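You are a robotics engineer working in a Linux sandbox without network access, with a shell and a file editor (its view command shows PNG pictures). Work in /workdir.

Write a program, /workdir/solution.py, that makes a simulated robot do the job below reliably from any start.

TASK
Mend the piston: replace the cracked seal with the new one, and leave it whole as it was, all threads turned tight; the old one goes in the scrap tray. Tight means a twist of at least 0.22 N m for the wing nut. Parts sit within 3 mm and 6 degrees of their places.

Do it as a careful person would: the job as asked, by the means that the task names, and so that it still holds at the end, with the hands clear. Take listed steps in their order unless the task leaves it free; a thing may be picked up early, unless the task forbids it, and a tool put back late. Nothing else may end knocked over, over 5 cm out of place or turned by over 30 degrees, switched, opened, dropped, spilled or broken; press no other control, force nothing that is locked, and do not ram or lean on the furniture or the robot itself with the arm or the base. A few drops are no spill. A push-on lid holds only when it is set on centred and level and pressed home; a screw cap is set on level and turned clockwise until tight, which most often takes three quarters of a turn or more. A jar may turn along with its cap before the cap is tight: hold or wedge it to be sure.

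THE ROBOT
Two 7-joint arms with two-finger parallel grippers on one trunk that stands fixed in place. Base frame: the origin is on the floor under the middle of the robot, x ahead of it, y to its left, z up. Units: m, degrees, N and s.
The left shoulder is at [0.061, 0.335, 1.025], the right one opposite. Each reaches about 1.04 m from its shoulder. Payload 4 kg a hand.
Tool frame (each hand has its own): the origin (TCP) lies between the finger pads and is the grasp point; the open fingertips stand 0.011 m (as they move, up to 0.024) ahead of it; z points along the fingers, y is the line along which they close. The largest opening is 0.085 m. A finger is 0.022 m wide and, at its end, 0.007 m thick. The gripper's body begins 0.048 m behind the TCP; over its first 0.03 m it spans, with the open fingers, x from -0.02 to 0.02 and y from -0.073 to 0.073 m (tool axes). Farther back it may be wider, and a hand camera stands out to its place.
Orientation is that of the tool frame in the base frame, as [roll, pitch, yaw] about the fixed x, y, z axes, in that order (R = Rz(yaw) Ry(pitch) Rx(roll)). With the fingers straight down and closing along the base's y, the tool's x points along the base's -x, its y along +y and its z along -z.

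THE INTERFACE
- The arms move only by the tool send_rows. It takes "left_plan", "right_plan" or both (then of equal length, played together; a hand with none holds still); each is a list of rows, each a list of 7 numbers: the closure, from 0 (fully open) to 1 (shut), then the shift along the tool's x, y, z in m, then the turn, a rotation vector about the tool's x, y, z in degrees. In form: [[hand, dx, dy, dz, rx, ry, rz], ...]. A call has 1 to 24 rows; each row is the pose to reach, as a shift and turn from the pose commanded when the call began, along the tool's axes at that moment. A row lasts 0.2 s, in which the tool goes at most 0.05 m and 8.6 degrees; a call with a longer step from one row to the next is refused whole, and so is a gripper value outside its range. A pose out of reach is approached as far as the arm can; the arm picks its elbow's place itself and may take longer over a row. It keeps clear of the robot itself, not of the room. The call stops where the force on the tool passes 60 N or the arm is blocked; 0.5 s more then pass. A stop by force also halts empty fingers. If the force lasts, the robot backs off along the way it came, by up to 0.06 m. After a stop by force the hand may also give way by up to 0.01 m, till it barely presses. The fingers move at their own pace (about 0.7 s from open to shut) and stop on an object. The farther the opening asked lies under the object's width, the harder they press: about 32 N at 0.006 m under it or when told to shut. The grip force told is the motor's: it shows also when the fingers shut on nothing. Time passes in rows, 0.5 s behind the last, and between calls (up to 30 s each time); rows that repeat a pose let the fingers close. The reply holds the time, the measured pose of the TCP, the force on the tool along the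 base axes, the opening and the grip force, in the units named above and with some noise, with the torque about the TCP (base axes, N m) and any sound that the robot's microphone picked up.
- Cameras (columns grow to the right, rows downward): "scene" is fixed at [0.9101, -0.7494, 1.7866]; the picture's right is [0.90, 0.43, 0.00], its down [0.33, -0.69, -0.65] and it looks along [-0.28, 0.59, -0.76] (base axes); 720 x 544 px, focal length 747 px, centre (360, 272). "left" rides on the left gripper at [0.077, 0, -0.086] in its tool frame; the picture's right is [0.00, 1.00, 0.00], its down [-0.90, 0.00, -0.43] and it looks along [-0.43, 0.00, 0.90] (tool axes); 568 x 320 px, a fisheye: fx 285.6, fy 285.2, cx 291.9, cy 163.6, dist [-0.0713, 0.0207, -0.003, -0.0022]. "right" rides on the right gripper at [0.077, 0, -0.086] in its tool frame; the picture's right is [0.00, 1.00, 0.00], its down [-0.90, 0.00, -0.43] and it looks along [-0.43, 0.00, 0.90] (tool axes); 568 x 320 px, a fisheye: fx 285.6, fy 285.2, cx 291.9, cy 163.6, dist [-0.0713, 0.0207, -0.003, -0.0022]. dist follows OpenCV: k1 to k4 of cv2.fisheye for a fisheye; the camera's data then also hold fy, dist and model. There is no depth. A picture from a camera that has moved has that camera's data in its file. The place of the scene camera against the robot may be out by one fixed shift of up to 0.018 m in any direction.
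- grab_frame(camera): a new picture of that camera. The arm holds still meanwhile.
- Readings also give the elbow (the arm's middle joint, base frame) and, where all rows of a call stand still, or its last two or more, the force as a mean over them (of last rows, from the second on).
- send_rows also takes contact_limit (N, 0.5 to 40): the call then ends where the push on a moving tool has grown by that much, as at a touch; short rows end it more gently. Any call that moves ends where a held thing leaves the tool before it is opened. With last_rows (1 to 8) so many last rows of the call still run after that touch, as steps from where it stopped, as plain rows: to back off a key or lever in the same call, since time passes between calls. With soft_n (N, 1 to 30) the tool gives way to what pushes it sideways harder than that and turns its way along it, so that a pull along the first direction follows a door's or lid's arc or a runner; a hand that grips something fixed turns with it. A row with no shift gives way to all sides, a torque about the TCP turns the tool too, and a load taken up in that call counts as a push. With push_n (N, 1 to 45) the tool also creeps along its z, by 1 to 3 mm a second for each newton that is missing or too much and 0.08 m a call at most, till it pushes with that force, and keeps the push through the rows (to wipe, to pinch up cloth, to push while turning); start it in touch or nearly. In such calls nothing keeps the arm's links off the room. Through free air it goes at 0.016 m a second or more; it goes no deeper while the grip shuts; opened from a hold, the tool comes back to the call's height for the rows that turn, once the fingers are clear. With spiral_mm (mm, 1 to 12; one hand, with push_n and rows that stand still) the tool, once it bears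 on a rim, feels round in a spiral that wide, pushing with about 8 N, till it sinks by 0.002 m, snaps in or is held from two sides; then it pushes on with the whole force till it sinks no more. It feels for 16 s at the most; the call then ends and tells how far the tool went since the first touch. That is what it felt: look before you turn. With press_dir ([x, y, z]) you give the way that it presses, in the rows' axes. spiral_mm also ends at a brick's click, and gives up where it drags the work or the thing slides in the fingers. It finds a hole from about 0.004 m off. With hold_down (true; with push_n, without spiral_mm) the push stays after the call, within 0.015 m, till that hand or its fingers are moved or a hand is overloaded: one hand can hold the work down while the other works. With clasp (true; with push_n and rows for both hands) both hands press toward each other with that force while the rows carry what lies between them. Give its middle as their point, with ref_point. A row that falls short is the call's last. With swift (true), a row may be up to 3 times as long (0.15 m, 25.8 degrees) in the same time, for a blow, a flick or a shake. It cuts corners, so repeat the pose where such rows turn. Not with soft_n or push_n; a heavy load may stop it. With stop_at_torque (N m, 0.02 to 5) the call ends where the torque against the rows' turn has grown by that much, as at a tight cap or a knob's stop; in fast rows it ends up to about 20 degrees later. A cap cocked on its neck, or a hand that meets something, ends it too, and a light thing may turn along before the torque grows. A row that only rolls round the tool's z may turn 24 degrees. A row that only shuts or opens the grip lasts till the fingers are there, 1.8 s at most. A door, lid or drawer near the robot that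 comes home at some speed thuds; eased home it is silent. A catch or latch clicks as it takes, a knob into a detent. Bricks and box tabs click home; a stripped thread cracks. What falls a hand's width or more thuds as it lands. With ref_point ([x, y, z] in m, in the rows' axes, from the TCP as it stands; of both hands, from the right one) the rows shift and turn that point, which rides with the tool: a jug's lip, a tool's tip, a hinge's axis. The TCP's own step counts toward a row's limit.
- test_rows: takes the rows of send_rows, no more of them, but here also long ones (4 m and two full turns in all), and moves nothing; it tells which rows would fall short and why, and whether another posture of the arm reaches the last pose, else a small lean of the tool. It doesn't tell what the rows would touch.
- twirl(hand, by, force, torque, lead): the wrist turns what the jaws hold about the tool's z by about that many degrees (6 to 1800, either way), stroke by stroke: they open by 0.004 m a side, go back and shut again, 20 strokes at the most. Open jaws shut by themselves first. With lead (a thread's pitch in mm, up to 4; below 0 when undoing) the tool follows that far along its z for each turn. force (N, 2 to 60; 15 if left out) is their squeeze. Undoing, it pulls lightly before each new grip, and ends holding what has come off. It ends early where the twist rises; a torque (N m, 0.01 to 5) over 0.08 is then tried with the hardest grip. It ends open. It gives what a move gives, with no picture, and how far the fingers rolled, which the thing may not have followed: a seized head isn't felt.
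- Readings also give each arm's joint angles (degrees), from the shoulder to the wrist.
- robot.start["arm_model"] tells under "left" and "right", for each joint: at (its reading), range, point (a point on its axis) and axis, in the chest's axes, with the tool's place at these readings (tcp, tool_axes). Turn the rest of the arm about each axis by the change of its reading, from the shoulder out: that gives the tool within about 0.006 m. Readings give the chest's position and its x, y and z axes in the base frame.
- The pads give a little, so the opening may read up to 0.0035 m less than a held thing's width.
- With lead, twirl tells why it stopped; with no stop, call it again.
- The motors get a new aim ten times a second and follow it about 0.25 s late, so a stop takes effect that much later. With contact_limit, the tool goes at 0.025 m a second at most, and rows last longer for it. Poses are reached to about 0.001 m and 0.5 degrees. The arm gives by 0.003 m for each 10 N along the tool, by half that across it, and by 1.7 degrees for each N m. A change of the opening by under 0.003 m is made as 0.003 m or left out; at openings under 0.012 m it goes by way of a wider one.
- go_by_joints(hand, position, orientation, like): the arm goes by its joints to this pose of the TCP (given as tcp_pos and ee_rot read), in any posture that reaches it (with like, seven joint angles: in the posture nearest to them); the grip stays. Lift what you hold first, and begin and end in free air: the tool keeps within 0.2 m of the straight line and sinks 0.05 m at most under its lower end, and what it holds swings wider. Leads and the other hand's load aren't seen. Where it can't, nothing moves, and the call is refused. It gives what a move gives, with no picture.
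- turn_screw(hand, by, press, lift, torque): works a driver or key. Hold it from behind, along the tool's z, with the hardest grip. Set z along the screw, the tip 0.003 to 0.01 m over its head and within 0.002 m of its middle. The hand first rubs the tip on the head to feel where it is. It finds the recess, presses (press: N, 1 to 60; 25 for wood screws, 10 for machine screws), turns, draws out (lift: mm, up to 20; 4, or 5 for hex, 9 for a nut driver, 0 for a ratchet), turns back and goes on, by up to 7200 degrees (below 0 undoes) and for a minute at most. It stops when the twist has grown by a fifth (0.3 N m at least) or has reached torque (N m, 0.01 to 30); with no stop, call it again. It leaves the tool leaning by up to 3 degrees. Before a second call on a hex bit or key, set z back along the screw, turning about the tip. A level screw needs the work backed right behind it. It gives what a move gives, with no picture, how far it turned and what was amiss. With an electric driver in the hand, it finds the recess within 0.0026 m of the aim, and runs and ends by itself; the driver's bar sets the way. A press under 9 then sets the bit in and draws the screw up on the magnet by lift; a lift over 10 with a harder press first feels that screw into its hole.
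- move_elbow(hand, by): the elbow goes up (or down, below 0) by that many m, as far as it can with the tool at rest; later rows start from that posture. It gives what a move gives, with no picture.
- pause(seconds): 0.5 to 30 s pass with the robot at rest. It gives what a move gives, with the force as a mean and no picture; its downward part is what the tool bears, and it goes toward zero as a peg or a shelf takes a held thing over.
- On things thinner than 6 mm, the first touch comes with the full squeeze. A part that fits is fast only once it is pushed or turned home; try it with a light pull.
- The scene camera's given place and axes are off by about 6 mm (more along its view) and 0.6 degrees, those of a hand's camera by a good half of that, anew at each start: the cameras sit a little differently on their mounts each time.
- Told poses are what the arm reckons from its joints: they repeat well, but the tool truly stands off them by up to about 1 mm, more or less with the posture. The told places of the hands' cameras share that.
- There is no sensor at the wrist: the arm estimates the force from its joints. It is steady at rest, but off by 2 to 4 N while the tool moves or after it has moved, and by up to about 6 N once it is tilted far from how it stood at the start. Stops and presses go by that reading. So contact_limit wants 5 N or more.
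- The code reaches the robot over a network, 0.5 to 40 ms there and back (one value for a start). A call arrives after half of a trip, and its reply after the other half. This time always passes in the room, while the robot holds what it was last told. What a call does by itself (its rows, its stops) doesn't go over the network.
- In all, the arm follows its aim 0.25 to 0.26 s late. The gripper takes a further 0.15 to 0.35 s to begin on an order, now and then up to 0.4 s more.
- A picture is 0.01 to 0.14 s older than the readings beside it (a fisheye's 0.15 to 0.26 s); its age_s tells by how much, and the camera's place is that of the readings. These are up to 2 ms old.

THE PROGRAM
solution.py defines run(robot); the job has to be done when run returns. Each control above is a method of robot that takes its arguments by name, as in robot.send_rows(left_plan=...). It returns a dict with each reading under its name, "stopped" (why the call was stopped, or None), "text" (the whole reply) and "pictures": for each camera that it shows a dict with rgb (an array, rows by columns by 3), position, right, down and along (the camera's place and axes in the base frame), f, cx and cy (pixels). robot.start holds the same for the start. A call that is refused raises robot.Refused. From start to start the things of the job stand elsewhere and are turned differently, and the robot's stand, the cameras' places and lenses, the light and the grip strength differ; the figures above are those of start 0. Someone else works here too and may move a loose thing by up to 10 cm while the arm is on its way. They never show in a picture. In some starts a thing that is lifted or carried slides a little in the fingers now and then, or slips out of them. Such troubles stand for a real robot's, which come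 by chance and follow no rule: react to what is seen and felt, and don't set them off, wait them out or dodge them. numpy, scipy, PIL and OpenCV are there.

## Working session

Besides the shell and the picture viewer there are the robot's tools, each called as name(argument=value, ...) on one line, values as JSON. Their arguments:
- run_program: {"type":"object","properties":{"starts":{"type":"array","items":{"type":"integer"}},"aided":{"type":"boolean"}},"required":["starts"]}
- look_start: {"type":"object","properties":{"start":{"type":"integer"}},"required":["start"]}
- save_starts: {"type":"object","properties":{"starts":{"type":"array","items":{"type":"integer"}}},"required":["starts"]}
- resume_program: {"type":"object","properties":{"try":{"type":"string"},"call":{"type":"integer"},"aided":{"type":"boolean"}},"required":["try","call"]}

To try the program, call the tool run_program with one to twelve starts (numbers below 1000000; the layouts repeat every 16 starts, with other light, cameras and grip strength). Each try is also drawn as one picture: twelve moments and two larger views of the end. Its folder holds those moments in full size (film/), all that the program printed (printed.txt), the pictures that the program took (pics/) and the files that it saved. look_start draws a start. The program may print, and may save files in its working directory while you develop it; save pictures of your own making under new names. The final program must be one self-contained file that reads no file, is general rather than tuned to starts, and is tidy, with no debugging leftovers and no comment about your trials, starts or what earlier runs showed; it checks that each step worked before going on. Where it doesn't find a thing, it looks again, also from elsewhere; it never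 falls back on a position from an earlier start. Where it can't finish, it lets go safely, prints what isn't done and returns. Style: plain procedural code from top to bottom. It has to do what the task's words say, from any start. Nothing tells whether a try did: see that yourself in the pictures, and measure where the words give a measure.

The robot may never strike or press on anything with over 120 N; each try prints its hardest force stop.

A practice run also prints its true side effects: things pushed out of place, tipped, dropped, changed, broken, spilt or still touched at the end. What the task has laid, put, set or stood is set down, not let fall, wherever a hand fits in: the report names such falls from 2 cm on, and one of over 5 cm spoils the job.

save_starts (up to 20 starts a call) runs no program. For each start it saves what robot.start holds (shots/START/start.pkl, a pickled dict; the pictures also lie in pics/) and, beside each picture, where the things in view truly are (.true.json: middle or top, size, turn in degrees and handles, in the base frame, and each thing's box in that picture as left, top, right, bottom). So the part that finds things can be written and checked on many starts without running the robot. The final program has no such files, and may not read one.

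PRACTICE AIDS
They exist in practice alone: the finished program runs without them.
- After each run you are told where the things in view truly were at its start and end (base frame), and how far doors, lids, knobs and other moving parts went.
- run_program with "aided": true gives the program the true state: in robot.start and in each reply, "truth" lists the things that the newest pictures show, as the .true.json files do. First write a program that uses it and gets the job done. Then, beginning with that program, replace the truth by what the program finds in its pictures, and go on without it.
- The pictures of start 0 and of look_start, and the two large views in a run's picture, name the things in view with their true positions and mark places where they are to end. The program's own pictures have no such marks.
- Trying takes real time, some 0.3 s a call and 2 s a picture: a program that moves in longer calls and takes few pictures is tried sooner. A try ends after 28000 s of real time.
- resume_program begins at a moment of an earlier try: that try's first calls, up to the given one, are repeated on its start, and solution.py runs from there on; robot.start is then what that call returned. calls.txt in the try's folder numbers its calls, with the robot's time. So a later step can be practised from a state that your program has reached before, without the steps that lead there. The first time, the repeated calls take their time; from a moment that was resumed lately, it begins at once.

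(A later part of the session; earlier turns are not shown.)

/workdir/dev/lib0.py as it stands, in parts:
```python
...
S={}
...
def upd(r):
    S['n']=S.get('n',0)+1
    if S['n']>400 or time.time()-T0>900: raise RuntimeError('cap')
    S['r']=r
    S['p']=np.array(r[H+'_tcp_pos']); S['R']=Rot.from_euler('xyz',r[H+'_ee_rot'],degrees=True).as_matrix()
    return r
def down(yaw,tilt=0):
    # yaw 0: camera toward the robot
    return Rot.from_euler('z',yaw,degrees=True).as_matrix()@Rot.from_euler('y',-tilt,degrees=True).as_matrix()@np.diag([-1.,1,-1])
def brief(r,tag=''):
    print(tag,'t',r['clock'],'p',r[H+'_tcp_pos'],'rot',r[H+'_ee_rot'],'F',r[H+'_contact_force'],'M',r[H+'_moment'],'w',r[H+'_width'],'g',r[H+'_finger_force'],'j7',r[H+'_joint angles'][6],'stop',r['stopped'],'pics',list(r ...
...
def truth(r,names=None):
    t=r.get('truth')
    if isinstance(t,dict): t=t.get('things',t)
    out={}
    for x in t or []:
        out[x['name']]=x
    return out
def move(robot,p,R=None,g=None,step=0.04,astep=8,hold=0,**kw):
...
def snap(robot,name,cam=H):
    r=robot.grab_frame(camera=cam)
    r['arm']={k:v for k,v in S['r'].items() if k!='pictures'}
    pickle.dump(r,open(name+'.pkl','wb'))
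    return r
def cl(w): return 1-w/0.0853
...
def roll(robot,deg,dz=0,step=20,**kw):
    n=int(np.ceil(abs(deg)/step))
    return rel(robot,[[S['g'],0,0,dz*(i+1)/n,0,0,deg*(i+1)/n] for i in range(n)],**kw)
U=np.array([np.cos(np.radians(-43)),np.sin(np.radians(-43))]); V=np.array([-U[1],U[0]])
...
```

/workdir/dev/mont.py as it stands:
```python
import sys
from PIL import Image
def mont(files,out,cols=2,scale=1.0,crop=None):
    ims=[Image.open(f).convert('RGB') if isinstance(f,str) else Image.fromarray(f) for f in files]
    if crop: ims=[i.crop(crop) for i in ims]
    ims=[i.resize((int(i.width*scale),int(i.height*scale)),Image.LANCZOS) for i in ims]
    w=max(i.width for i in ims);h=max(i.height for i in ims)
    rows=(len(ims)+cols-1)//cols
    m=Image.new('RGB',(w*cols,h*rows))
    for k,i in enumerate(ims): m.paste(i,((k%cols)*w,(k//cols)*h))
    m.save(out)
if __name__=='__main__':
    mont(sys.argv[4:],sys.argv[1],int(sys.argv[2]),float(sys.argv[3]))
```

```bash
cd /workdir; cat dev/lib0.py > solution.py; cat >> solution.py <<'EOF'
def run(robot):
    r=upd(robot.start); S['g']=0
    T=truth(r); c=np.array(T['wing nut']['centre'])
    pickle.dump(r,open('start.pkl','wb'))
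    p=np.array(r['left_tcp_pos']); R=Rot.from_euler('xyz',r['left_ee_rot'],degrees=True).as_matrix()
    d=R.T@(np.array([0.36,0.42,1.10])-p)
    r=upd(robot.send_rows(left_plan=[[0,*map(float,d*i/8),0,0,-4.0*i] for i in range(1,9)])); print(r['left_tcp_pos'],r['left_joint angles'])
    for k,y in enumerate((-0.28,-0.21,-0.14,-0.07,0.0)):
        r=move(robot,[0.5,y,1.06],down(0)); snap(robot,f's{k}')
    print(r[H+'_joint angles'])
    r=move(robot,[c[0],c[1],0.92],down(0)); snap(robot,'p0'); brief(r)
    r=move(robot,[c[0],c[1],0.90],down(-80),g=cl(0.04)); snap(robot,'p1')
    r=move(robot,[c[0],c[1],0.90],down(-160),g=1); snap(robot,'p2')
EOF
```

```text
(no output)
```

run_program(starts=[17,18,19,20,21,23,27,30], aided=true)

```text
start 17: the program ran to its end; ended at 15 s after 17 calls; force stops 0; side effects: none; picture: runs/012_start17/film.png
truly, at the start (base frame, m): new seal middle [0.89, -0.235, 0.729], turned -134.0 degrees; backing plate middle [0.677, -0.075, 0.825], turned -43.0 degrees; spacer sleeve middle [0.677, -0.075, 0.835], turned -43.0 degrees; wing nut middle [0.677, -0.075, 0.852], turned -43.0 degrees; cracked seal middle [0.677, -0.075, 0.811], turned -43.0 degrees; scrap top [0.503, 0.047, 0.724], turned -43.0 degrees; scrap tray middle [0.503, 0.047, 0.731], turned -43.0 degrees; piston body middle [0.677, -0.075, 0.791], turned -43.0 degrees; piston leaflet middle [0.769, 0.054, 0.853], turned -47.0 degrees
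truly, at the end (base frame, m): new seal middle [0.89, -0.235, 0.729], turned -134.0 degrees; backing plate middle [0.677, -0.075, 0.825], turned -43.0 degrees; spacer sleeve middle [0.677, -0.075, 0.835], turned -43.0 degrees; wing nut middle [0.677, -0.075, 0.852], turned -43.0 degrees; cracked seal middle [0.677, -0.075, 0.811], turned -43.0 degrees; scrap top [0.503, 0.047, 0.724], turned -43.0 degrees; piston body middle [0.677, -0.075, 0.791], turned -43.0 degrees; piston leaflet middle [0.769, 0.054, 0.853], turned -47.0 degrees; scrap tray middle [0.503, 0.047, 0.731], turned -43.0 degrees
[0.3605, 0.4196, 1.1005] [-26.6, 0.5, -9.7, 96.0, -0.1, 83.5, 164.8]
[17.7, 40.6, -45.3, 54.9, 27.3, 93.9, 126.7]
 t 9.6 p [0.678, -0.0746, 0.92] rot [179.6, -0.1, 179.8] F [-1.5, 1.2, 0.5] M [0.04, -0.14, 0.04] w 0.0853 g 0.1 j7 145.7 stop None pics []

start 18: the program ran to its end; ended at 15 s after 17 calls; force stops 0; side effects: none; picture: runs/012_start18/film.png
truly, at the start (base frame, m): new seal middle [0.599, -0.112, 0.729], turned -37.0 degrees; backing plate middle [0.712, -0.111, 0.825], turned -43.0 degrees; spacer sleeve middle [0.712, -0.111, 0.835], turned -43.0 degrees; wing nut middle [0.712, -0.111, 0.852], turned -43.0 degrees; cracked seal middle [0.712, -0.111, 0.811], turned -43.0 degrees; scrap top [0.538, 0.011, 0.724], turned -43.0 degrees; scrap tray middle [0.538, 0.011, 0.731], turned -43.0 degrees
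truly, at the end (base frame, m): new seal middle [0.599, -0.112, 0.729], turned -37.0 degrees; backing plate middle [0.712, -0.111, 0.825], turned -43.0 degrees; spacer sleeve middle [0.712, -0.111, 0.835], turned -43.0 degrees; wing nut middle [0.712, -0.111, 0.852], turned -43.0 degrees; cracked seal middle [0.712, -0.111, 0.811], turned -43.0 degrees; scrap top [0.538, 0.011, 0.724], turned -43.0 degrees; piston body middle [0.712, -0.111, 0.791], turned -43.0 degrees; scrap tray middle [0.538, 0.011, 0.731], turned -43.0 degrees; piston leaflet middle [0.863, 0.123, 0.853], turned -55.0 degrees
[0.3596, 0.4201, 1.0995] [-27.9, 0.3, -11.0, 96.3, 0.1, 83.2, 164.9]
[13.4, 44.5, -60.1, 55.4, 37.7, 96.7, 120.9]
 t 9.7 p [0.7123, -0.1095, 0.9205] rot [179.7, -0.1, -179.6] F [0.9, 0.7, 1.9] M [0.0, 0.09, 0.06] w 0.0852 g 0.1 j7 151.5 stop None pics []

start 19: the program ran to its end; ended at 14 s after 17 calls; force stops 0; side effects: none; picture: runs/012_start19/film.png
truly, at the start (base frame, m): new seal middle [0.575, -0.126, 0.729], turned -156.0 degrees; backing plate middle [0.677, -0.075, 0.825], turned -43.0 degrees; spacer sleeve middle [0.677, -0.075, 0.835], turned -43.0 degrees; wing nut middle [0.677, -0.075, 0.852], turned -43.0 degrees; cracked seal middle [0.677, -0.075, 0.811], turned -43.0 degrees; scrap top [0.503, 0.047, 0.724], turned -43.0 degrees; scrap tray middle [0.503, 0.047, 0.731], turned -43.0 degrees; piston body middle [0.677, -0.075, 0.791], turned -43.0 degrees; piston leaflet middle [0.76, 0.103, 0.853], turned -45.0 degrees
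truly, at the end (base frame, m): new seal middle [0.575, -0.126, 0.729], turned -156.0 degrees; backing plate middle [0.677, -0.075, 0.825], turned -43.0 degrees; spacer sleeve middle [0.677, -0.075, 0.835], turned -43.0 degrees; wing nut middle [0.677, -0.075, 0.852], turned -43.0 degrees; cracked seal middle [0.677, -0.075, 0.811], turned -43.0 degrees; scrap top [0.503, 0.047, 0.724], turned -43.0 degrees; piston body middle [0.677, -0.075, 0.791], turned -43.0 degrees; piston leaflet middle [0.76, 0.103, 0.853], turned -45.0 degrees; scrap tray middle [0.503, 0.047, 0.731], turned -43.0 degrees
[0.3591, 0.4202, 1.0997] [-29.8, 0.3, -12.7, 96.4, 0.0, 83.2, 165.1]
[13.4, 43.6, -58.5, 56.1, 36.4, 95.6, 121.3]
 t 9.0 p [0.6772, -0.0761, 0.9201] rot [179.9, -0.1, -180.0] F [-2.0, -0.3, 0.2] M [-0.04, -0.18, -0.05] w 0.0852 g 0.0 j7 142.5 stop None pics []

start 20: the program ran to its end; ended at 14 s after 17 calls; force stops 0; side effects: none; picture: runs/012_start20/film.png
truly, at the start (base frame, m): new seal middle [0.706, -0.218, 0.729], turned 72.0 degrees; backing plate middle [0.677, -0.075, 0.825], turned -43.0 degrees; spacer sleeve middle [0.677, -0.075, 0.835], turned -43.0 degrees; wing nut middle [0.677, -0.075, 0.852], turned -43.0 degrees; cracked seal middle [0.677, -0.075, 0.811], turned -43.0 degrees; scrap top [0.503, 0.047, 0.724], turned -43.0 degrees; scrap tray middle [0.503, 0.047, 0.731], turned -43.0 degrees; piston body middle [0.677, -0.075, 0.791], turned -43.0 degrees
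truly, at the end (base frame, m): new seal middle [0.706, -0.218, 0.729], turned 72.0 degrees; backing plate middle [0.677, -0.075, 0.825], turned -43.0 degrees; spacer sleeve middle [0.677, -0.075, 0.835], turned -43.0 degrees; wing nut middle [0.677, -0.075, 0.852], turned -43.0 degrees; cracked seal middle [0.677, -0.075, 0.811], turned -43.0 degrees; scrap top [0.503, 0.047, 0.724], turned -43.0 degrees; piston body middle [0.677, -0.075, 0.791], turned -43.0 degrees; piston leaflet middle [0.874, 0.059, 0.853], turned -42.0 degrees; scrap tray middle [0.503, 0.047, 0.731], turned -43.0 degrees
[0.3596, 0.4198, 1.1002] [-31.3, 0.4, -14.6, 96.2, 0.3, 83.4, 164.6]
[14.4, 43.5, -56.3, 55.0, 35.0, 96.0, 122.4]
 t 8.7 p [0.6779, -0.0731, 0.9206] rot [179.5, 0.1, -179.8] F [-0.8, 0.1, 1.4] M [-0.11, -0.09, -0.02] w 0.0851 g 0.1 j7 142.9 stop None pics []

start 21: the program ran to its end; ended at 12 s after 17 calls; force stops 0; side effects: none; picture: runs/012_start21/film.png
truly, at the start (base frame, m): new seal middle [0.886, -0.248, 0.729], turned -75.0 degrees; backing plate middle [0.712, -0.11, 0.825], turned -43.0 degrees; spacer sleeve middle [0.712, -0.11, 0.835], turned -43.0 degrees; wing nut middle [0.712, -0.11, 0.852], turned -43.0 degrees; cracked seal middle [0.712, -0.11, 0.811], turned -43.0 degrees; scrap top [0.538, 0.011, 0.724], turned -43.0 degrees; piston body middle [0.712, -0.11, 0.791], turned -43.0 degrees; scrap tray middle [0.538, 0.011, 0.731], turned -43.0 degrees
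truly, at the end (base frame, m): new seal middle [0.886, -0.248, 0.729], turned -75.0 degrees; backing plate middle [0.712, -0.11, 0.825], turned -43.0 degrees; spacer sleeve middle [0.712, -0.11, 0.835], turned -43.0 degrees; wing nut middle [0.712, -0.11, 0.852], turned -43.0 degrees; cracked seal middle [0.712, -0.11, 0.811], turned -43.0 degrees; scrap top [0.538, 0.011, 0.724], turned -43.0 degrees; piston body middle [0.712, -0.11, 0.791], turned -43.0 degrees; piston leaflet middle [0.784, 0.063, 0.853], turned -36.0 degrees; scrap tray middle [0.538, 0.011, 0.731], turned -43.0 degrees
[0.3597, 0.4206, 1.1] [8.9, -0.7, 25.8, 97.2, 0.3, 83.3, 165.1]
[66.5, 60.1, 107.0, 61.5, -69.1, 117.5, -175.3]
 t 9.8 p [0.6471, -0.0817, 0.9625] rot [-179.9, 0.3, -179.6] F [1.6, 0.1, 1.5] M [-0.02, 0.21, 0.2] w 0.0853 g 0.0 j7 -175.0 stop None pics []

start 23: the program ran to its end; ended at 15 s after 17 calls; force stops 0; side effects: none; picture: runs/012_start23/film.png
truly, at the start (base frame, m): new seal middle [0.74, -0.23, 0.729], turned 65.0 degrees; backing plate middle [0.677, -0.075, 0.825], turned -43.0 degrees; spacer sleeve middle [0.677, -0.075, 0.835], turned -43.0 degrees; wing nut middle [0.677, -0.075, 0.852], turned -43.0 degrees; cracked seal middle [0.677, -0.075, 0.811], turned -43.0 degrees; scrap top [0.503, 0.047, 0.724], turned -43.0 degrees; scrap tray middle [0.503, 0.047, 0.731], turned -43.0 degrees; piston body middle [0.677, -0.075, 0.791], turned -43.0 degrees
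truly, at the end (base frame, m): new seal middle [0.74, -0.23, 0.729], turned 65.0 degrees; backing plate middle [0.677, -0.075, 0.825], turned -43.0 degrees; spacer sleeve middle [0.677, -0.075, 0.835], turned -43.0 degrees; wing nut middle [0.677, -0.075, 0.852], turned -43.0 degrees; cracked seal middle [0.677, -0.075, 0.811], turned -43.0 degrees; scrap top [0.503, 0.047, 0.724], turned -43.0 degrees; piston body middle [0.677, -0.075, 0.791], turned -43.0 degrees; scrap tray middle [0.503, 0.047, 0.731], turned -43.0 degrees; piston leaflet middle [0.796, 0.164, 0.853], turned -32.0 degrees
[0.3597, 0.4201, 1.1] [-27.7, 0.4, -10.8, 96.2, 0.1, 83.4, 164.8]
[11.8, 46.0, -65.5, 55.9, 41.5, 97.8, 118.5]
 t 9.1 p [0.6771, -0.0732, 0.9203] rot [179.7, -0.2, -179.8] F [1.1, -0.6, 0.5] M [0.2, -0.09, -0.06] w 0.0853 g 0.1 j7 141.3 stop None pics []

start 27: the program ran to its end; ended at 14 s after 17 calls; force stops 0; side effects: none; picture: runs/012_start27/film.png
truly, at the start (base frame, m): new seal middle [0.605, -0.129, 0.729], turned -81.0 degrees; backing plate middle [0.677, -0.075, 0.825], turned -43.0 degrees; spacer sleeve middle [0.677, -0.075, 0.835], turned -43.0 degrees; wing nut middle [0.677, -0.075, 0.852], turned -43.0 degrees; cracked seal middle [0.677, -0.075, 0.811], turned -43.0 degrees; scrap top [0.503, 0.047, 0.724], turned -43.0 degrees; piston body middle [0.677, -0.075, 0.791], turned -43.0 degrees; scrap tray middle [0.503, 0.047, 0.731], turned -43.0 degrees
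truly, at the end (base frame, m): new seal middle [0.605, -0.129, 0.729], turned -81.0 degrees; backing plate middle [0.677, -0.075, 0.825], turned -43.0 degrees; spacer sleeve middle [0.677, -0.075, 0.835], turned -43.0 degrees; wing nut middle [0.677, -0.075, 0.852], turned -43.0 degrees; cracked seal middle [0.677, -0.075, 0.811], turned -43.0 degrees; scrap top [0.503, 0.047, 0.724], turned -43.0 degrees; piston body middle [0.677, -0.075, 0.791], turned -43.0 degrees; piston leaflet middle [0.824, 0.027, 0.853], turned -36.0 degrees; scrap tray middle [0.503, 0.047, 0.731], turned -43.0 degrees
[0.3594, 0.4205, 1.1] [7.6, -0.5, 24.6, 97.0, 0.2, 83.7, 165.0]
[12.9, 45.5, -62.7, 55.0, 39.5, 97.6, 119.7]
 t 8.8 p [0.6777, -0.0758, 0.9213] rot [-180.0, 0.0, -180.0] F [-1.2, 0.6, 0.8] M [-0.01, -0.19, -0.09] w 0.0853 g 0.0 j7 141.3 stop None pics []

start 30: the program ran to its end; ended at 12 s after 17 calls; force stops 0; side effects: none; picture: runs/012_start30/film.png
truly, at the start (base frame, m): new seal middle [0.617, -0.004, 0.729], turned 28.0 degrees; backing plate middle [0.677, -0.075, 0.825], turned -43.0 degrees; spacer sleeve middle [0.677, -0.075, 0.835], turned -43.0 degrees; wing nut middle [0.677, -0.075, 0.852], turned -43.0 degrees; cracked seal middle [0.677, -0.075, 0.811], turned -43.0 degrees; scrap top [0.503, 0.046, 0.724], turned -43.0 degrees; scrap tray middle [0.503, 0.046, 0.731], turned -43.0 degrees; piston body middle [0.677, -0.075, 0.791], turned -43.0 degrees
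truly, at the end (base frame, m): new seal middle [0.617, -0.004, 0.729], turned 28.0 degrees; backing plate middle [0.677, -0.075, 0.825], turned -43.0 degrees; spacer sleeve middle [0.677, -0.075, 0.835], turned -43.0 degrees; wing nut middle [0.677, -0.075, 0.852], turned -43.0 degrees; cracked seal middle [0.677, -0.075, 0.811], turned -43.0 degrees; scrap top [0.503, 0.046, 0.724], turned -43.0 degrees; piston body middle [0.677, -0.075, 0.791], turned -43.0 degrees; scrap tray middle [0.503, 0.046, 0.731], turned -43.0 degrees; piston leaflet middle [0.832, 0.014, 0.853], turned -49.0 degrees
[0.3599, 0.4203, 1.0997] [-33.4, 0.6, -16.2, 96.1, -0.2, 83.3, 165.4]
[175.3, -51.9, 89.4, 68.0, 54.2, 103.2, 112.4]
 t 9.2 p [0.5284, -0.0635, 1.0358] rot [179.4, 0.3, -179.7] F [-0.4, -0.1, 0.7] M [0.15, -0.18, -0.06] w 0.0852 g 0.0 j7 117.2 stop None pics []
```

```bash
cd /workdir; for d in runs/01[2-9]*; do echo $d $(stat -c '%y' $d/solution.py $d/printed.txt $d/start.pkl | cut -c12-19); done
```

```text
runs/012_start17 17:14:16 17:14:32 17:14:17
runs/012_start18 17:13:48 17:14:07 17:13:49
runs/012_start19 17:14:16 17:14:32 17:14:17
runs/012_start20 17:13:48 17:14:05 17:13:49
runs/012_start21 17:13:48 17:14:08 17:13:49
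runs/012_start23 17:13:47 17:14:06 17:13:49
runs/012_start27 17:14:16 17:14:31 17:14:17
runs/012_start30 17:14:16 17:14:32 17:14:17
```

```bash
cd /workdir; python3 -c "
import pickle
for s in range(16):
    d=pickle.load(open(f'shots/{s}/start.pkl','rb'))
    print(s,[round(x) for x in d['left_joint angles']],[round(x) for x in d['right_joint angles']])
"; python3 - <<'EOF'
import sys,pickle; sys.path.insert(0,'dev')
from mont import mont
L=lambda f: pickle.load(open(f,'rb'))['pictures']['right']['rgb']
ims=[]
for s in (17,18,20,27):
    ims+=[L(f'runs/012_start{s}/{n}.pkl') for n in ('s2','p0','p1')]
mont(ims,'w/a.png',3,0.9)
EOF
```

```text
0 [9, 20, -30, 78, 10, 84, 142] [-45, 18, -80, 88, 17, 88, 145]
1 [-4, 17, -39, 83, 11, 84, 145] [-29, 30, -67, 81, 27, 86, 144]
2 [18, 22, -21, 72, 8, 87, 142] [-24, 24, -52, 82, 19, 83, 151]
3 [0, 29, -34, 75, 16, 80, 147] [-24, 16, -59, 84, 14, 88, 145]
4 [-3, 16, -38, 78, 10, 89, 146] [-46, 33, -86, 85, 33, 92, 142]
5 [4, 19, -34, 75, 11, 88, 142] [-31, 21, -55, 82, 17, 85, 156]
6 [6, 19, -32, 74, 10, 90, 143] [-46, 17, -80, 89, 17, 88, 146]
7 [2, 16, -32, 75, 9, 91, 147] [-36, 33, -72, 89, 31, 81, 141]
8 [-1, 20, -39, 84, 12, 80, 142] [-26, 15, -60, 81, 13, 91, 147]
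9 [9, 20, -29, 79, 10, 84, 142] [-47, 20, -85, 87, 20, 91, 142]
10 [-5, 19, -42, 85, 13, 80, 142] [-26, 30, -64, 82, 27, 84, 143]
11 [9, 19, -29, 72, 9, 91, 144] [-13, 12, -42, 87, 8, 84, 152]
12 [15, 21, -24, 74, 8, 87, 142] [-38, 18, -74, 88, 17, 87, 144]
13 [16, 20, -22, 70, 8, 91, 143] [-31, 21, -54, 85, 17, 83, 156]
14 [4, 16, -31, 75, 8, 91, 146] [-8, 15, -41, 85, 10, 83, 147]
15 [2, 18, -34, 78, 10, 86, 144] [-31, 21, -55, 82, 17, 86, 156]
```

View /workdir/w/a.png

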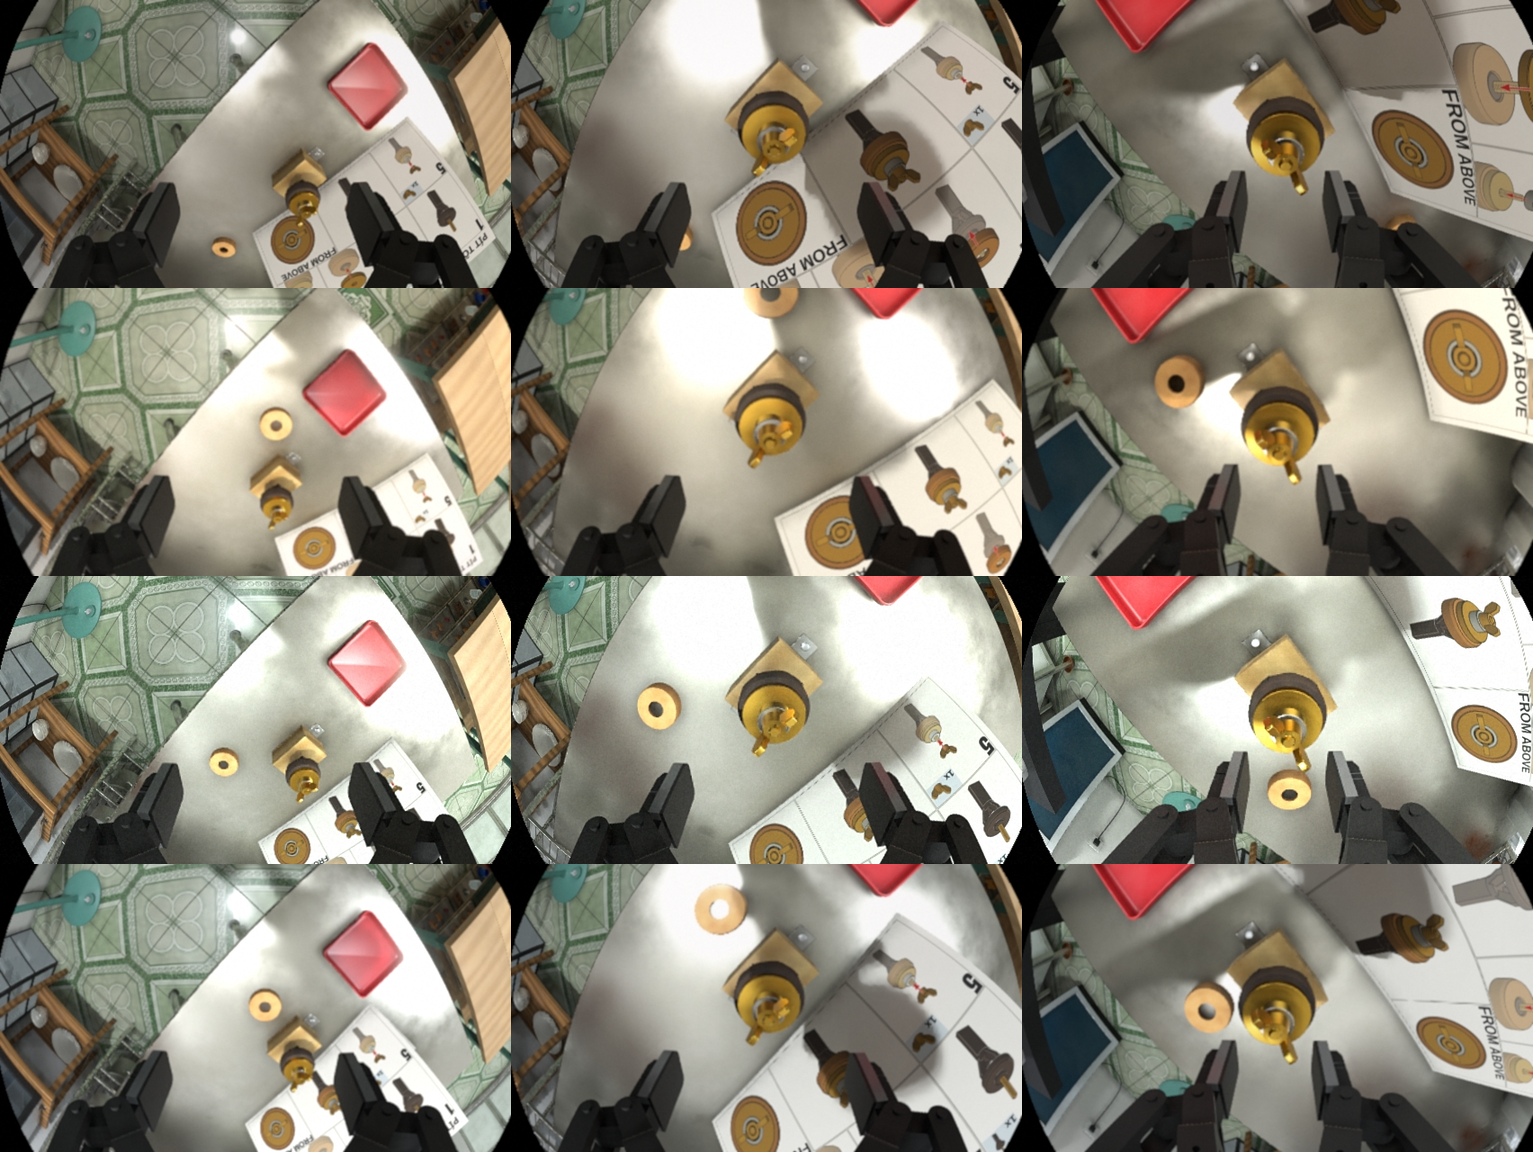

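```bash
cd /workdir; python3 -c "
import pickle
for s in (21,30,17):
    d=pickle.load(open(f'runs/012_start{s}/start.pkl','rb'))
    print(s,d['right_tcp_pos'],[round(x) for x in d['right_joint angles']],d['right_elbow'], 'L',d['left_tcp_pos'])
    for n in ('s0','s1','s2','s3','s4','p0','p1','p2'):
        a=pickle.load(open(f'runs/012_start{s}/{n}.pkl','rb'))['arm']
        print('  ',n,a['right_tcp_pos'],[round(x) for x in a['right_joint angles']],a['right_elbow'],a['stopped'])
"
```

```text
21 [0.5247, -0.4004, 1.0413] [29, 32, 64, 80, -28, 85, -146] [0.263, -0.229, 1.3802] L [0.3693, 0.069, 1.1343]
   s0 [0.4996, -0.2804, 1.0603] [48, 28, 67, 83, -25, 86, -162] [0.2, -0.1868, 1.3951] None
   s1 [0.4999, -0.2103, 1.0601] [55, 30, 66, 80, -27, 87, -170] [0.1899, -0.161, 1.388] None
   s2 [0.5003, -0.1394, 1.0601] [62, 36, 74, 76, -35, 92, -173] [0.1879, -0.1091, 1.36] None
   s3 [0.4998, -0.0701, 1.0598] [67, 47, 86, 68, -48, 102, -175] [0.1918, -0.048, 1.309] None
   s4 [0.4997, -0.0187, 1.0596] [66, 60, 107, 62, -69, 118, -175] [0.2189, 0.0021, 1.2301] None
   p0 [0.6471, -0.0817, 0.9625] [45, 71, 103, 46, -84, 112, -175] [0.3538, -0.059, 1.158] None
   p1 [0.6468, -0.0808, 0.9615] [45, 71, 103, 46, -84, 112, -175] [0.3531, -0.0579, 1.1569] None
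   p2 [0.6458, -0.0806, 0.9616] [45, 71, 103, 46, -84, 112, -175] [0.3521, -0.0572, 1.1569] None
30 [0.3894, -0.2451, 1.1209] [124, -23, 82, 91, 23, 92, 139] [0.157, -0.457, 1.414] L [0.4282, 0.1681, 1.0752]
   s0 [0.5001, -0.2801, 1.0598] [140, -36, 100, 83, 36, 90, 142] [0.2561, -0.4779, 1.367] None
   s1 [0.4991, -0.2092, 1.0599] [151, -37, 103, 80, 36, 90, 134] [0.2829, -0.436, 1.366] None
   s2 [0.5007, -0.1416, 1.0603] [163, -38, 107, 76, 37, 92, 128] [0.31, -0.3898, 1.3579] None
   s3 [0.4993, -0.0693, 1.0598] [176, -42, 109, 68, 39, 95, 123] [0.3369, -0.336, 1.342] None
   s4 [0.4993, -0.0591, 1.0597] [175, -52, 89, 68, 54, 103, 112] [0.3871, -0.3451, 1.2889] None
   p0 [0.5284, -0.0635, 1.0358] [176, -53, 95, 66, 54, 100, 117] [0.3912, -0.3441, 1.284] None
   p1 [0.5428, -0.0661, 1.0247] [175, -55, 94, 66, 56, 99, 110] [0.4011, -0.3471, 1.2708] None
   p2 [0.5596, -0.0682, 1.0085] [175, -57, 94, 64, 59, 99, 92] [0.4101, -0.3462, 1.2579] None
17 [0.4212, -0.1864, 1.0853] [-19, 18, -55, 86, 14, 84, 144] [0.1719, -0.377, 1.4278] L [0.4441, 0.1202, 1.1026]
   s0 [0.5003, -0.28, 1.0601] [-26, 26, -51, 80, 20, 83, 156] [0.2181, -0.4159, 1.4051] None
   s1 [0.4997, -0.2098, 1.0595] [-15, 28, -50, 78, 21, 84, 146] [0.2429, -0.388, 1.3991] None
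   s2 [0.4999, -0.1403, 1.0598] [-4, 31, -49, 73, 23, 86, 138] [0.271, -0.3541, 1.3881] None
   s3 [0.4995, -0.0703, 1.06] [7, 35, -48, 66, 25, 89, 132] [0.2969, -0.3097, 1.3719] None
   s4 [0.4998, 0.0001, 1.0606] [18, 41, -45, 55, 27, 94, 127] [0.3201, -0.2548, 1.3471] None
   p0 [0.678, -0.0746, 0.92] [12, 62, -40, 36, 34, 89, 146] [0.4209, -0.258, 1.2279] None
   p1 [0.6767, -0.0739, 0.9005] [14, 60, -28, 39, 25, 84, 68] [0.4129, -0.2449, 1.237] None
   p2 [0.677, -0.0759, 0.9007] [18, 59, -14, 39, 12, 83, -7] [0.4021, -0.224, 1.246] None
```

```bash
cd /workdir; cat > dev/vis0.py <<'EOF'
import numpy as np, cv2, pickle
from scipy.spatial.transform import Rotation as Rot
def load(f):
    r=pickle.load(open(f,'rb')); p=r['pictures']['right']; a=r.get('arm',r)
    v=dict(p); v['tcp']=np.array(a['right_tcp_pos']); v['R']=Rot.from_euler('xyz',a['right_ee_rot'],degrees=True).as_matrix(); v['w']=a['right_width']
    v['C']=np.array([p['right'],p['down'],p['along']]).T; v['pos']=np.array(p['position']); v['truth']={x['name']:x for x in r.get('truth',[])}
    return v
def proj(v,P):
    Q=(np.asarray(P)-v['pos'])@v['C']; r=np.hypot(Q[...,0],Q[...,1])+1e-12; t=np.arctan2(r,Q[...,2]); k=v['dist']; t2=t*t
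    s=t*(1+t2*(k[0]+t2*(k[1]+t2*(k[2]+t2*k[3]))))/r
    return np.stack([v['f']*s*Q[...,0]+v['cx'],v['fy']*s*Q[...,1]+v['cy']],-1)
def zoom(v,box,s,pts=(),gamma=1):
    x0,y0,x1,y1=box; im=cv2.resize(v['rgb'][y0:y1,x0:x1],None,fx=s,fy=s,interpolation=cv2.INTER_CUBIC)
    if gamma!=1: im=(255*(im/255.)**gamma).astype(np.uint8)
    cols=[(255,0,0),(0,255,0),(0,128,255),(255,0,255),(0,255,255)]
    for k,p in enumerate(pts):
        for u in np.reshape(p,(-1,2)):
            cv2.circle(im,(int(round(((u[0]-x0+.5)*s-.5)*16)),int(round(((u[1]-y0+.5)*s-.5)*16))),14,cols[k%5],-1,cv2.LINE_AA,4)
    return im
EOF
python3 - <<'EOF'
import sys; sys.path.insert(0,'dev')
from vis0 import *; from mont import mont
np.set_printoptions(precision=4,suppress=True)
for s in (17,18,19,20,23):
    v=load(f'runs/012_start{s}/p0.pkl'); print(s,v['R'].T@(v['pos']-v['tcp']),(v['R'].T@v['C']).T.ravel())
def tip(w): return 0.011+np.sqrt(0.0571**2-(0.0375-(0.0853-w)/2)**2)-0.043
ims=[]
for f in ('runs/012_start20/p0.pkl','runs/012_start20/p1.pkl'):
    v=load(f); w=v['w']; z=tip(w); P=[]
    t=np.linspace(0,1,8)[:,None]
    for s in (-1,1):
        c=lambda x,y,zz: np.array([x,s*(w/2+y),z+zz])
        for a,b in ((c(.011,0,0),c(.011,.007,0)),(c(.011,0,0),c(-.011,0,0)),(c(.011,.007,0),c(.011,.007,-.0375)),(c(.011,0,0),c(.011,0,-.0375)),(c(-.011,0,0),c(-.011,0,-.0375))):
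            P.append(a+(b-a)*t)
    P=np.concatenate(P)
    ims.append(zoom(v,(130,170,450,320),4,[proj(v,v['tcp']+P@v['R'].T)],0.6))
mont(ims,'w/a.png',1,1)
EOF
```

```text
17 [ 0.0775 -0.0001 -0.0861] [-0.0004  1.     -0.0023 -0.9018 -0.0013 -0.4323 -0.4323  0.002   0.9018]
18 [ 0.0771 -0.0006 -0.0859] [ 0.0004  1.     -0.0001 -0.9021  0.0003 -0.4316 -0.4316  0.0002  0.9022]
19 [ 0.0773  0.0003 -0.086 ] [ 0.0006  1.     -0.0001 -0.9027  0.0006 -0.4304 -0.4304  0.0002  0.9027]
20 [ 0.0774 -0.0004 -0.0856] [ 0.0015  1.0001 -0.0013 -0.9019  0.0007 -0.4317 -0.4318  0.0017  0.9019]
23 [ 0.0776  0.     -0.086 ] [ 0.0007  1.     -0.0003 -0.9023  0.0005 -0.4313 -0.4312  0.0005  0.9023]
```

View /workdir/w/a.png

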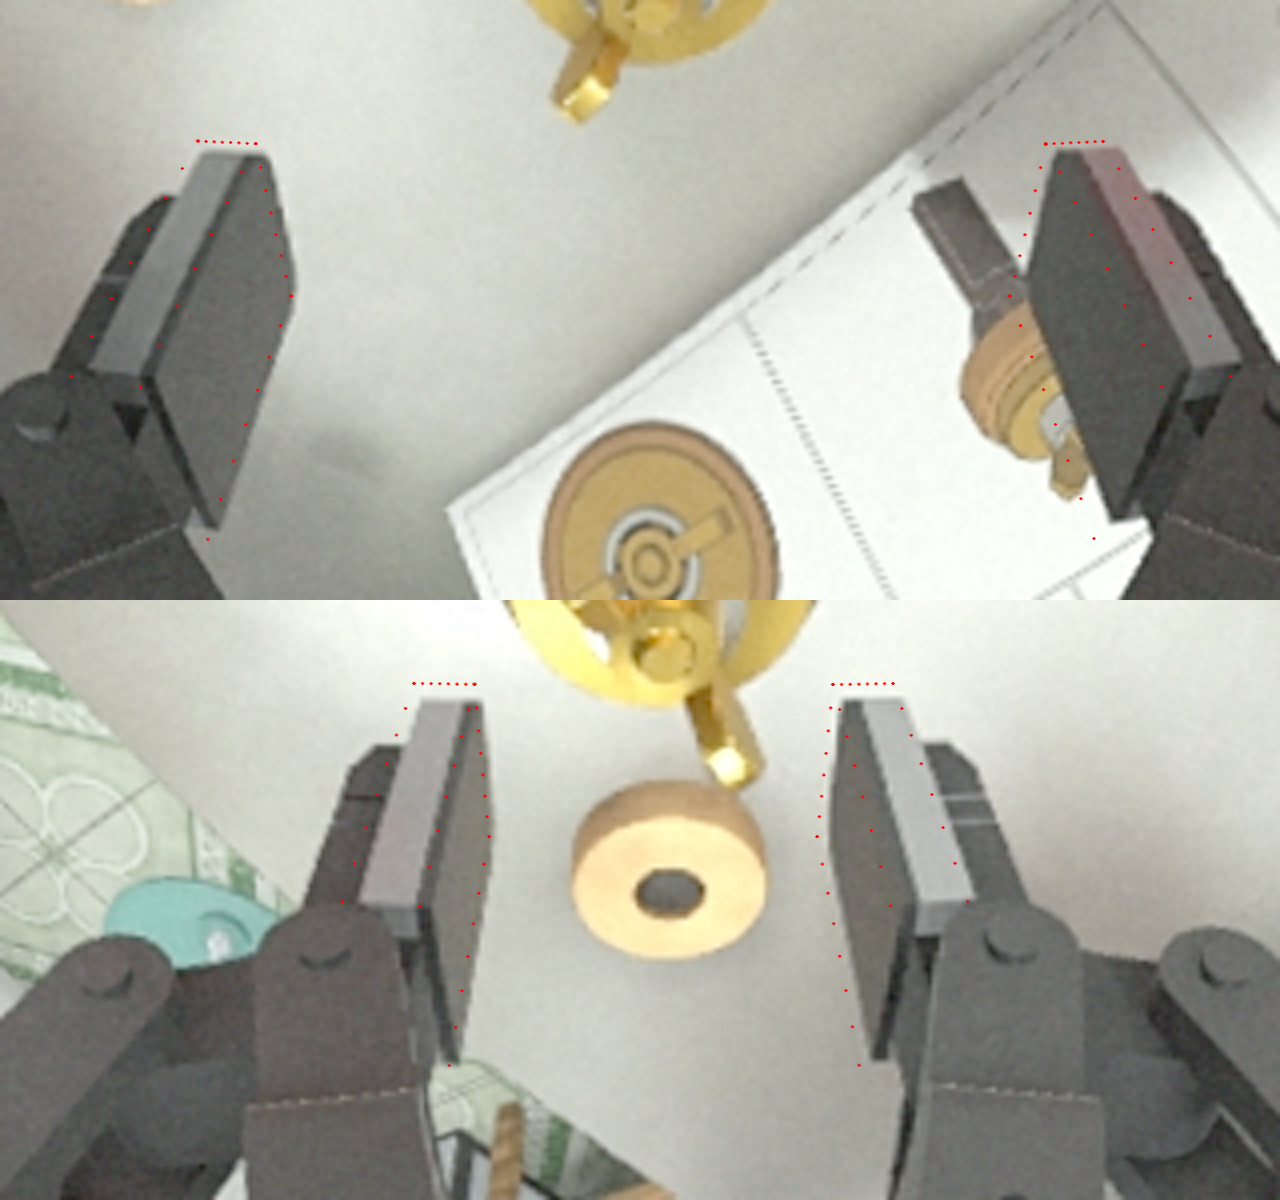

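```bash
cd /workdir; cat > dev/edge.py <<'EOF'
from vis0 import *
from scipy.optimize import least_squares
def tip(w): return 0.011+np.sqrt(0.0571**2-(0.0375-(0.0853-w)/2)**2)-0.043
def sample(img,uv):
    uv=np.asarray(uv,np.float32); sh=uv.shape[:-1]; q=uv.reshape(-1,uv.shape[-2],2)
    return cv2.remap(img,q[...,0],q[...,1],cv2.INTER_CUBIC,borderMode=cv2.BORDER_REPLICATE).reshape(*sh,-1)
def find_edges(img,uv,nrm,reach,sign=None):
    s=np.arange(-reach-1,reach+1.01,0.25); tan=nrm[:,::-1]*[1,-1]
    prof=sum(sample(img,uv[:,None]+nrm[:,None]*s[:,None]+tan[:,None]*k) for k in (-1,0,1))/3
    d=(prof[:,6:]-prof[:,:-6])/1.5; s=s[3:-3]
    g=np.linalg.norm(d,axis=2) if sign is None else np.maximum(sign*d.sum(2),0)/1.7
    peak=(g[:,1:-1]>=g[:,:-2])&(g[:,1:-1]>g[:,2:])
    sc=np.where(peak,np.sqrt(g[:,1:-1])*np.exp(-0.5*(s[1:-1]/reach)**2),0)
    i=sc.argmax(1)+1; k=np.arange(len(i)); a,b,c=g[k,i-1],g[k,i],g[k,i+1]
    off=s[i]+0.25*np.clip(0.5*(a-c)/np.minimum(a-2*b+c,-1e-6),-1,1)
    return off,np.where(sc.max(1)>0,b,0)
def pad_edges(w,T=0.007,dz=0):
    z=tip(w)+dz; P=[];N=[]
    for s in (-1,1):
        for a,b,n,k in (((.011,.001,0),(.011,T-.001,0),(0,0,1),6),((.009,0,0),(-.009,0,0),(0,-1,0),10),((-.011,0,-.003),(-.011,0,-.033),(0,-1,0),14),((.011,T,-.001),(.011,T,-.006),(0,1,0),4)):
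            q=np.linspace(a,b,k); P.append((q+[0,w/2,z])*[1,s,1]); N.append(np.tile(np.array(n)*[1,s,1],(k,1)))
            N[-1]=np.hstack([N[-1],np.tile((np.array(b)-a)*[1,s,1]/np.linalg.norm(np.array(b)-a),(k,1))])
    N=np.concatenate(N); return np.concatenate(P),N[:,:3],N[:,3:]
C0=np.array([[0,1,0],[-0.9021,0,-0.4315],[-0.4315,0,0.9021]]).T; P0=np.array([0.0772,0,-0.086])
def mount(v,x):
    return dict(v,pos=P0+x[:3],C=Rot.from_rotvec(x[3:6]).as_matrix()@C0)
def calib(groups,T=0.007,verbose=False):
    x=np.zeros(6)
    for reach in (14,8,4,2,2):
        obs=[]
        for vs in groups:
            img=np.mean([v['rgb'] for v in vs],0).astype(np.float32); P,N,D=pad_edges(np.mean([v['w'] for v in vs]),T)
            m=mount(vs[0],x); uv=proj(m,P); t=proj(m,P+1e-4*D)-uv; n=t[:,::-1]*[1,-1]; n/=np.linalg.norm(n,axis=1)[:,None]
            n*=np.sign(((proj(m,P+1e-4*N)-uv)*n).sum(1))[:,None]
            off,g=find_edges(img,uv,n,reach,1); obs.append((vs[0],P,uv+n*off[:,None],n,np.minimum(g/10,1)))
        f=lambda x: np.concatenate([((proj(mount(v,x),P)-e)*n).sum(1)*w for v,P,e,n,w in obs]+[x[:3]/0.004*.3,x[3:]/0.006*.6])
        x=least_squares(f,x,loss='soft_l1',f_scale=0.5,x_scale=0.001).x
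    return x,f(x)[:-6]
def fix(v,x):
    Rt=v['C']@C0.T; U,_,Vt=np.linalg.svd(Rt); Rt=U@Vt; t=v['pos']-Rt@P0
    return dict(v,pos=t+Rt@(P0+x[:3]),C=Rt@Rot.from_rotvec(x[3:6]).as_matrix()@C0,tcp=t,R=Rt)
def fit_circ(views,c,circles,reaches=(8,4,2,2),free=(0,1,2),fr=False):
    x=np.r_[c,0.]; a=np.linspace(0,2*np.pi,72,endpoint=False); E=np.stack([np.cos(a),np.sin(a),0*a],1)
    free=list(free)+([3] if fr else [])
    for reach in reaches:
        obs=[]
        for v in views:
            for r,z in circles:
                P=E*(r+x[3])+[0,0,z]; uv=proj(v,x[:3]+P); t=np.roll(uv,-1,0)-np.roll(uv,1,0); n=t[:,::-1]*[1,-1]; n/=np.linalg.norm(n,axis=1)[:,None]
                off,g=find_edges(v['rgb'].astype(np.float32),uv,n,reach); obs.append((v,r,z,uv+n*off[:,None],n,np.minimum(g/15,1)))
        def f(y):
            xx=x.copy(); xx[free]=y
            return np.concatenate([((proj(v,xx[:3]+E*(r+xx[3])+[0,0,z])-e)*n).sum(1)*w for v,r,z,e,n,w in obs])
        x[free]=least_squares(f,x[free],loss='cauchy',f_scale=max(0.4,reach/4),x_scale=0.001).x
    return x,np.median(abs(f(x[free])))
EOF
python3 - <<'EOF'
import sys; sys.path.insert(0,'dev')
from edge import *
np.set_printoptions(precision=2,suppress=True,linewidth=150)
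for f in ('004_start0/a1','004_start0/a2','007_start0/sleeve_grip','007_start0/plate_grip'):
    v=load(f'runs/{f}.pkl'); print(1e3*v['R'].T@(v['pos']-v['tcp']),1e3*(v['R'].T@v['C']).T[2])
for s in (17,18,19,20,23,27):
    L=lambda n: load(f'runs/012_start{s}/{n}.pkl')
    x,r=calib([[L(n) for n in ('s0','s1','s2','s3','s4','p0')]])
    x2,r2=calib([[L('p1')]])
    print(s,'mm',x[:3]*1e3,'deg',np.degrees(x[3:]),'res',np.median(abs(r)).round(2),'| w40',x2[:3]*1e3,np.degrees(x2[3:]))
    c=np.array(L('p0')['truth']['backing plate']['centre']); c[2]=0.829
    vs=[fix(L(n),x) for n in ('p0','p1','p2')]
    print('    ',[ (1e3*(fit_circ([v],c,[(0.024,0)])[0][:3]-c)) for v in vs],'all',1e3*(fit_circ(vs,c,[(0.024,0)],fr=True)[0]-np.r_[c,0]))
EOF
```

```text
[ 77.19  -0.34 -86.17] [-430.15    0.15  902.81]
[ 77.26  -0.25 -86.17] [-431.24   -0.82  902.31]
[ 76.08   0.28 -86.04] [-429.87    1.34  902.79]
[ 76.35   0.63 -85.93] [-430.34    0.52  902.62]
17 mm [-6.04 -0.41 -2.43] deg [-0.18  2.4   0.03] res 0.84 | w40 [-6.94 -0.35 -1.26] [-0.15  2.47  0.01]
     [array([-2.28,  1.44, -2.71]), array([-0.18,  2.87, -4.85]), array([ 2.8 ,  0.35, -4.57])] all [ 0.19  1.19 -8.92  0.66]
18 mm [-3.35  3.09 -3.36] deg [-0.2   2.89 -0.16] res 0.71 | w40 [-4.23  3.6  -2.27] [-0.03  2.96 -0.02]
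     [array([-3.17,  2.7 , -3.31]), array([-0.32,  4.02, -4.73]), array([ 4.04,  1.66, -4.25])] all [  0.36   0.59 -13.18   1.27]
19 mm [-3.47  0.34  2.17] deg [ 0.02  1.85 -0.06] res 0.86 | w40 [-4.31  0.37  2.83] [ 0.03  2.08 -0.09]
     [array([-0.06, -0.31, -6.19]), array([-0.68,  3.2 , -4.12]), array([ 1.92,  0.78, -4.12])] all [ 0.32  0.19 -8.6   0.44]
20 mm [-4.   -1.71 -1.68] deg [-0.18  2.45  0.11] res 0.83 | w40 [-2.91 -1.63 -0.35] [-0.18  1.74  0.12]
     [array([-1.14,  1.46, -3.11]), array([-1.14,  3.44, -3.73]), array([ 2.27,  1.28, -3.74])] all [ 0.45  1.22 -7.49  0.68]
23 mm [-6.07  2.84  0.59] deg [-0.22  2.83 -0.05] res 0.8 | w40 [-7.01  3.36  1.69] [-0.03  2.97  0.07]
     [array([-3.32,  0.72, -3.92]), array([-1.43,  3.13, -4.2 ]), array([ 2.45,  0.04, -4.98])] all [ -0.8    0.33 -10.92   0.96]
27 mm [-2.95  4.35 -5.22] deg [-0.23  3.15 -0.51] res 0.76 | w40 [-4.29  5.34 -4.16] [-0.01  3.42 -0.09]
     [array([-3.11,  0.92, -1.97]), array([-1.31,  3.16, -4.01]), array([ 2.94,  1.62, -2.26])] all [-0.27  0.76 -9.87  1.09]
```

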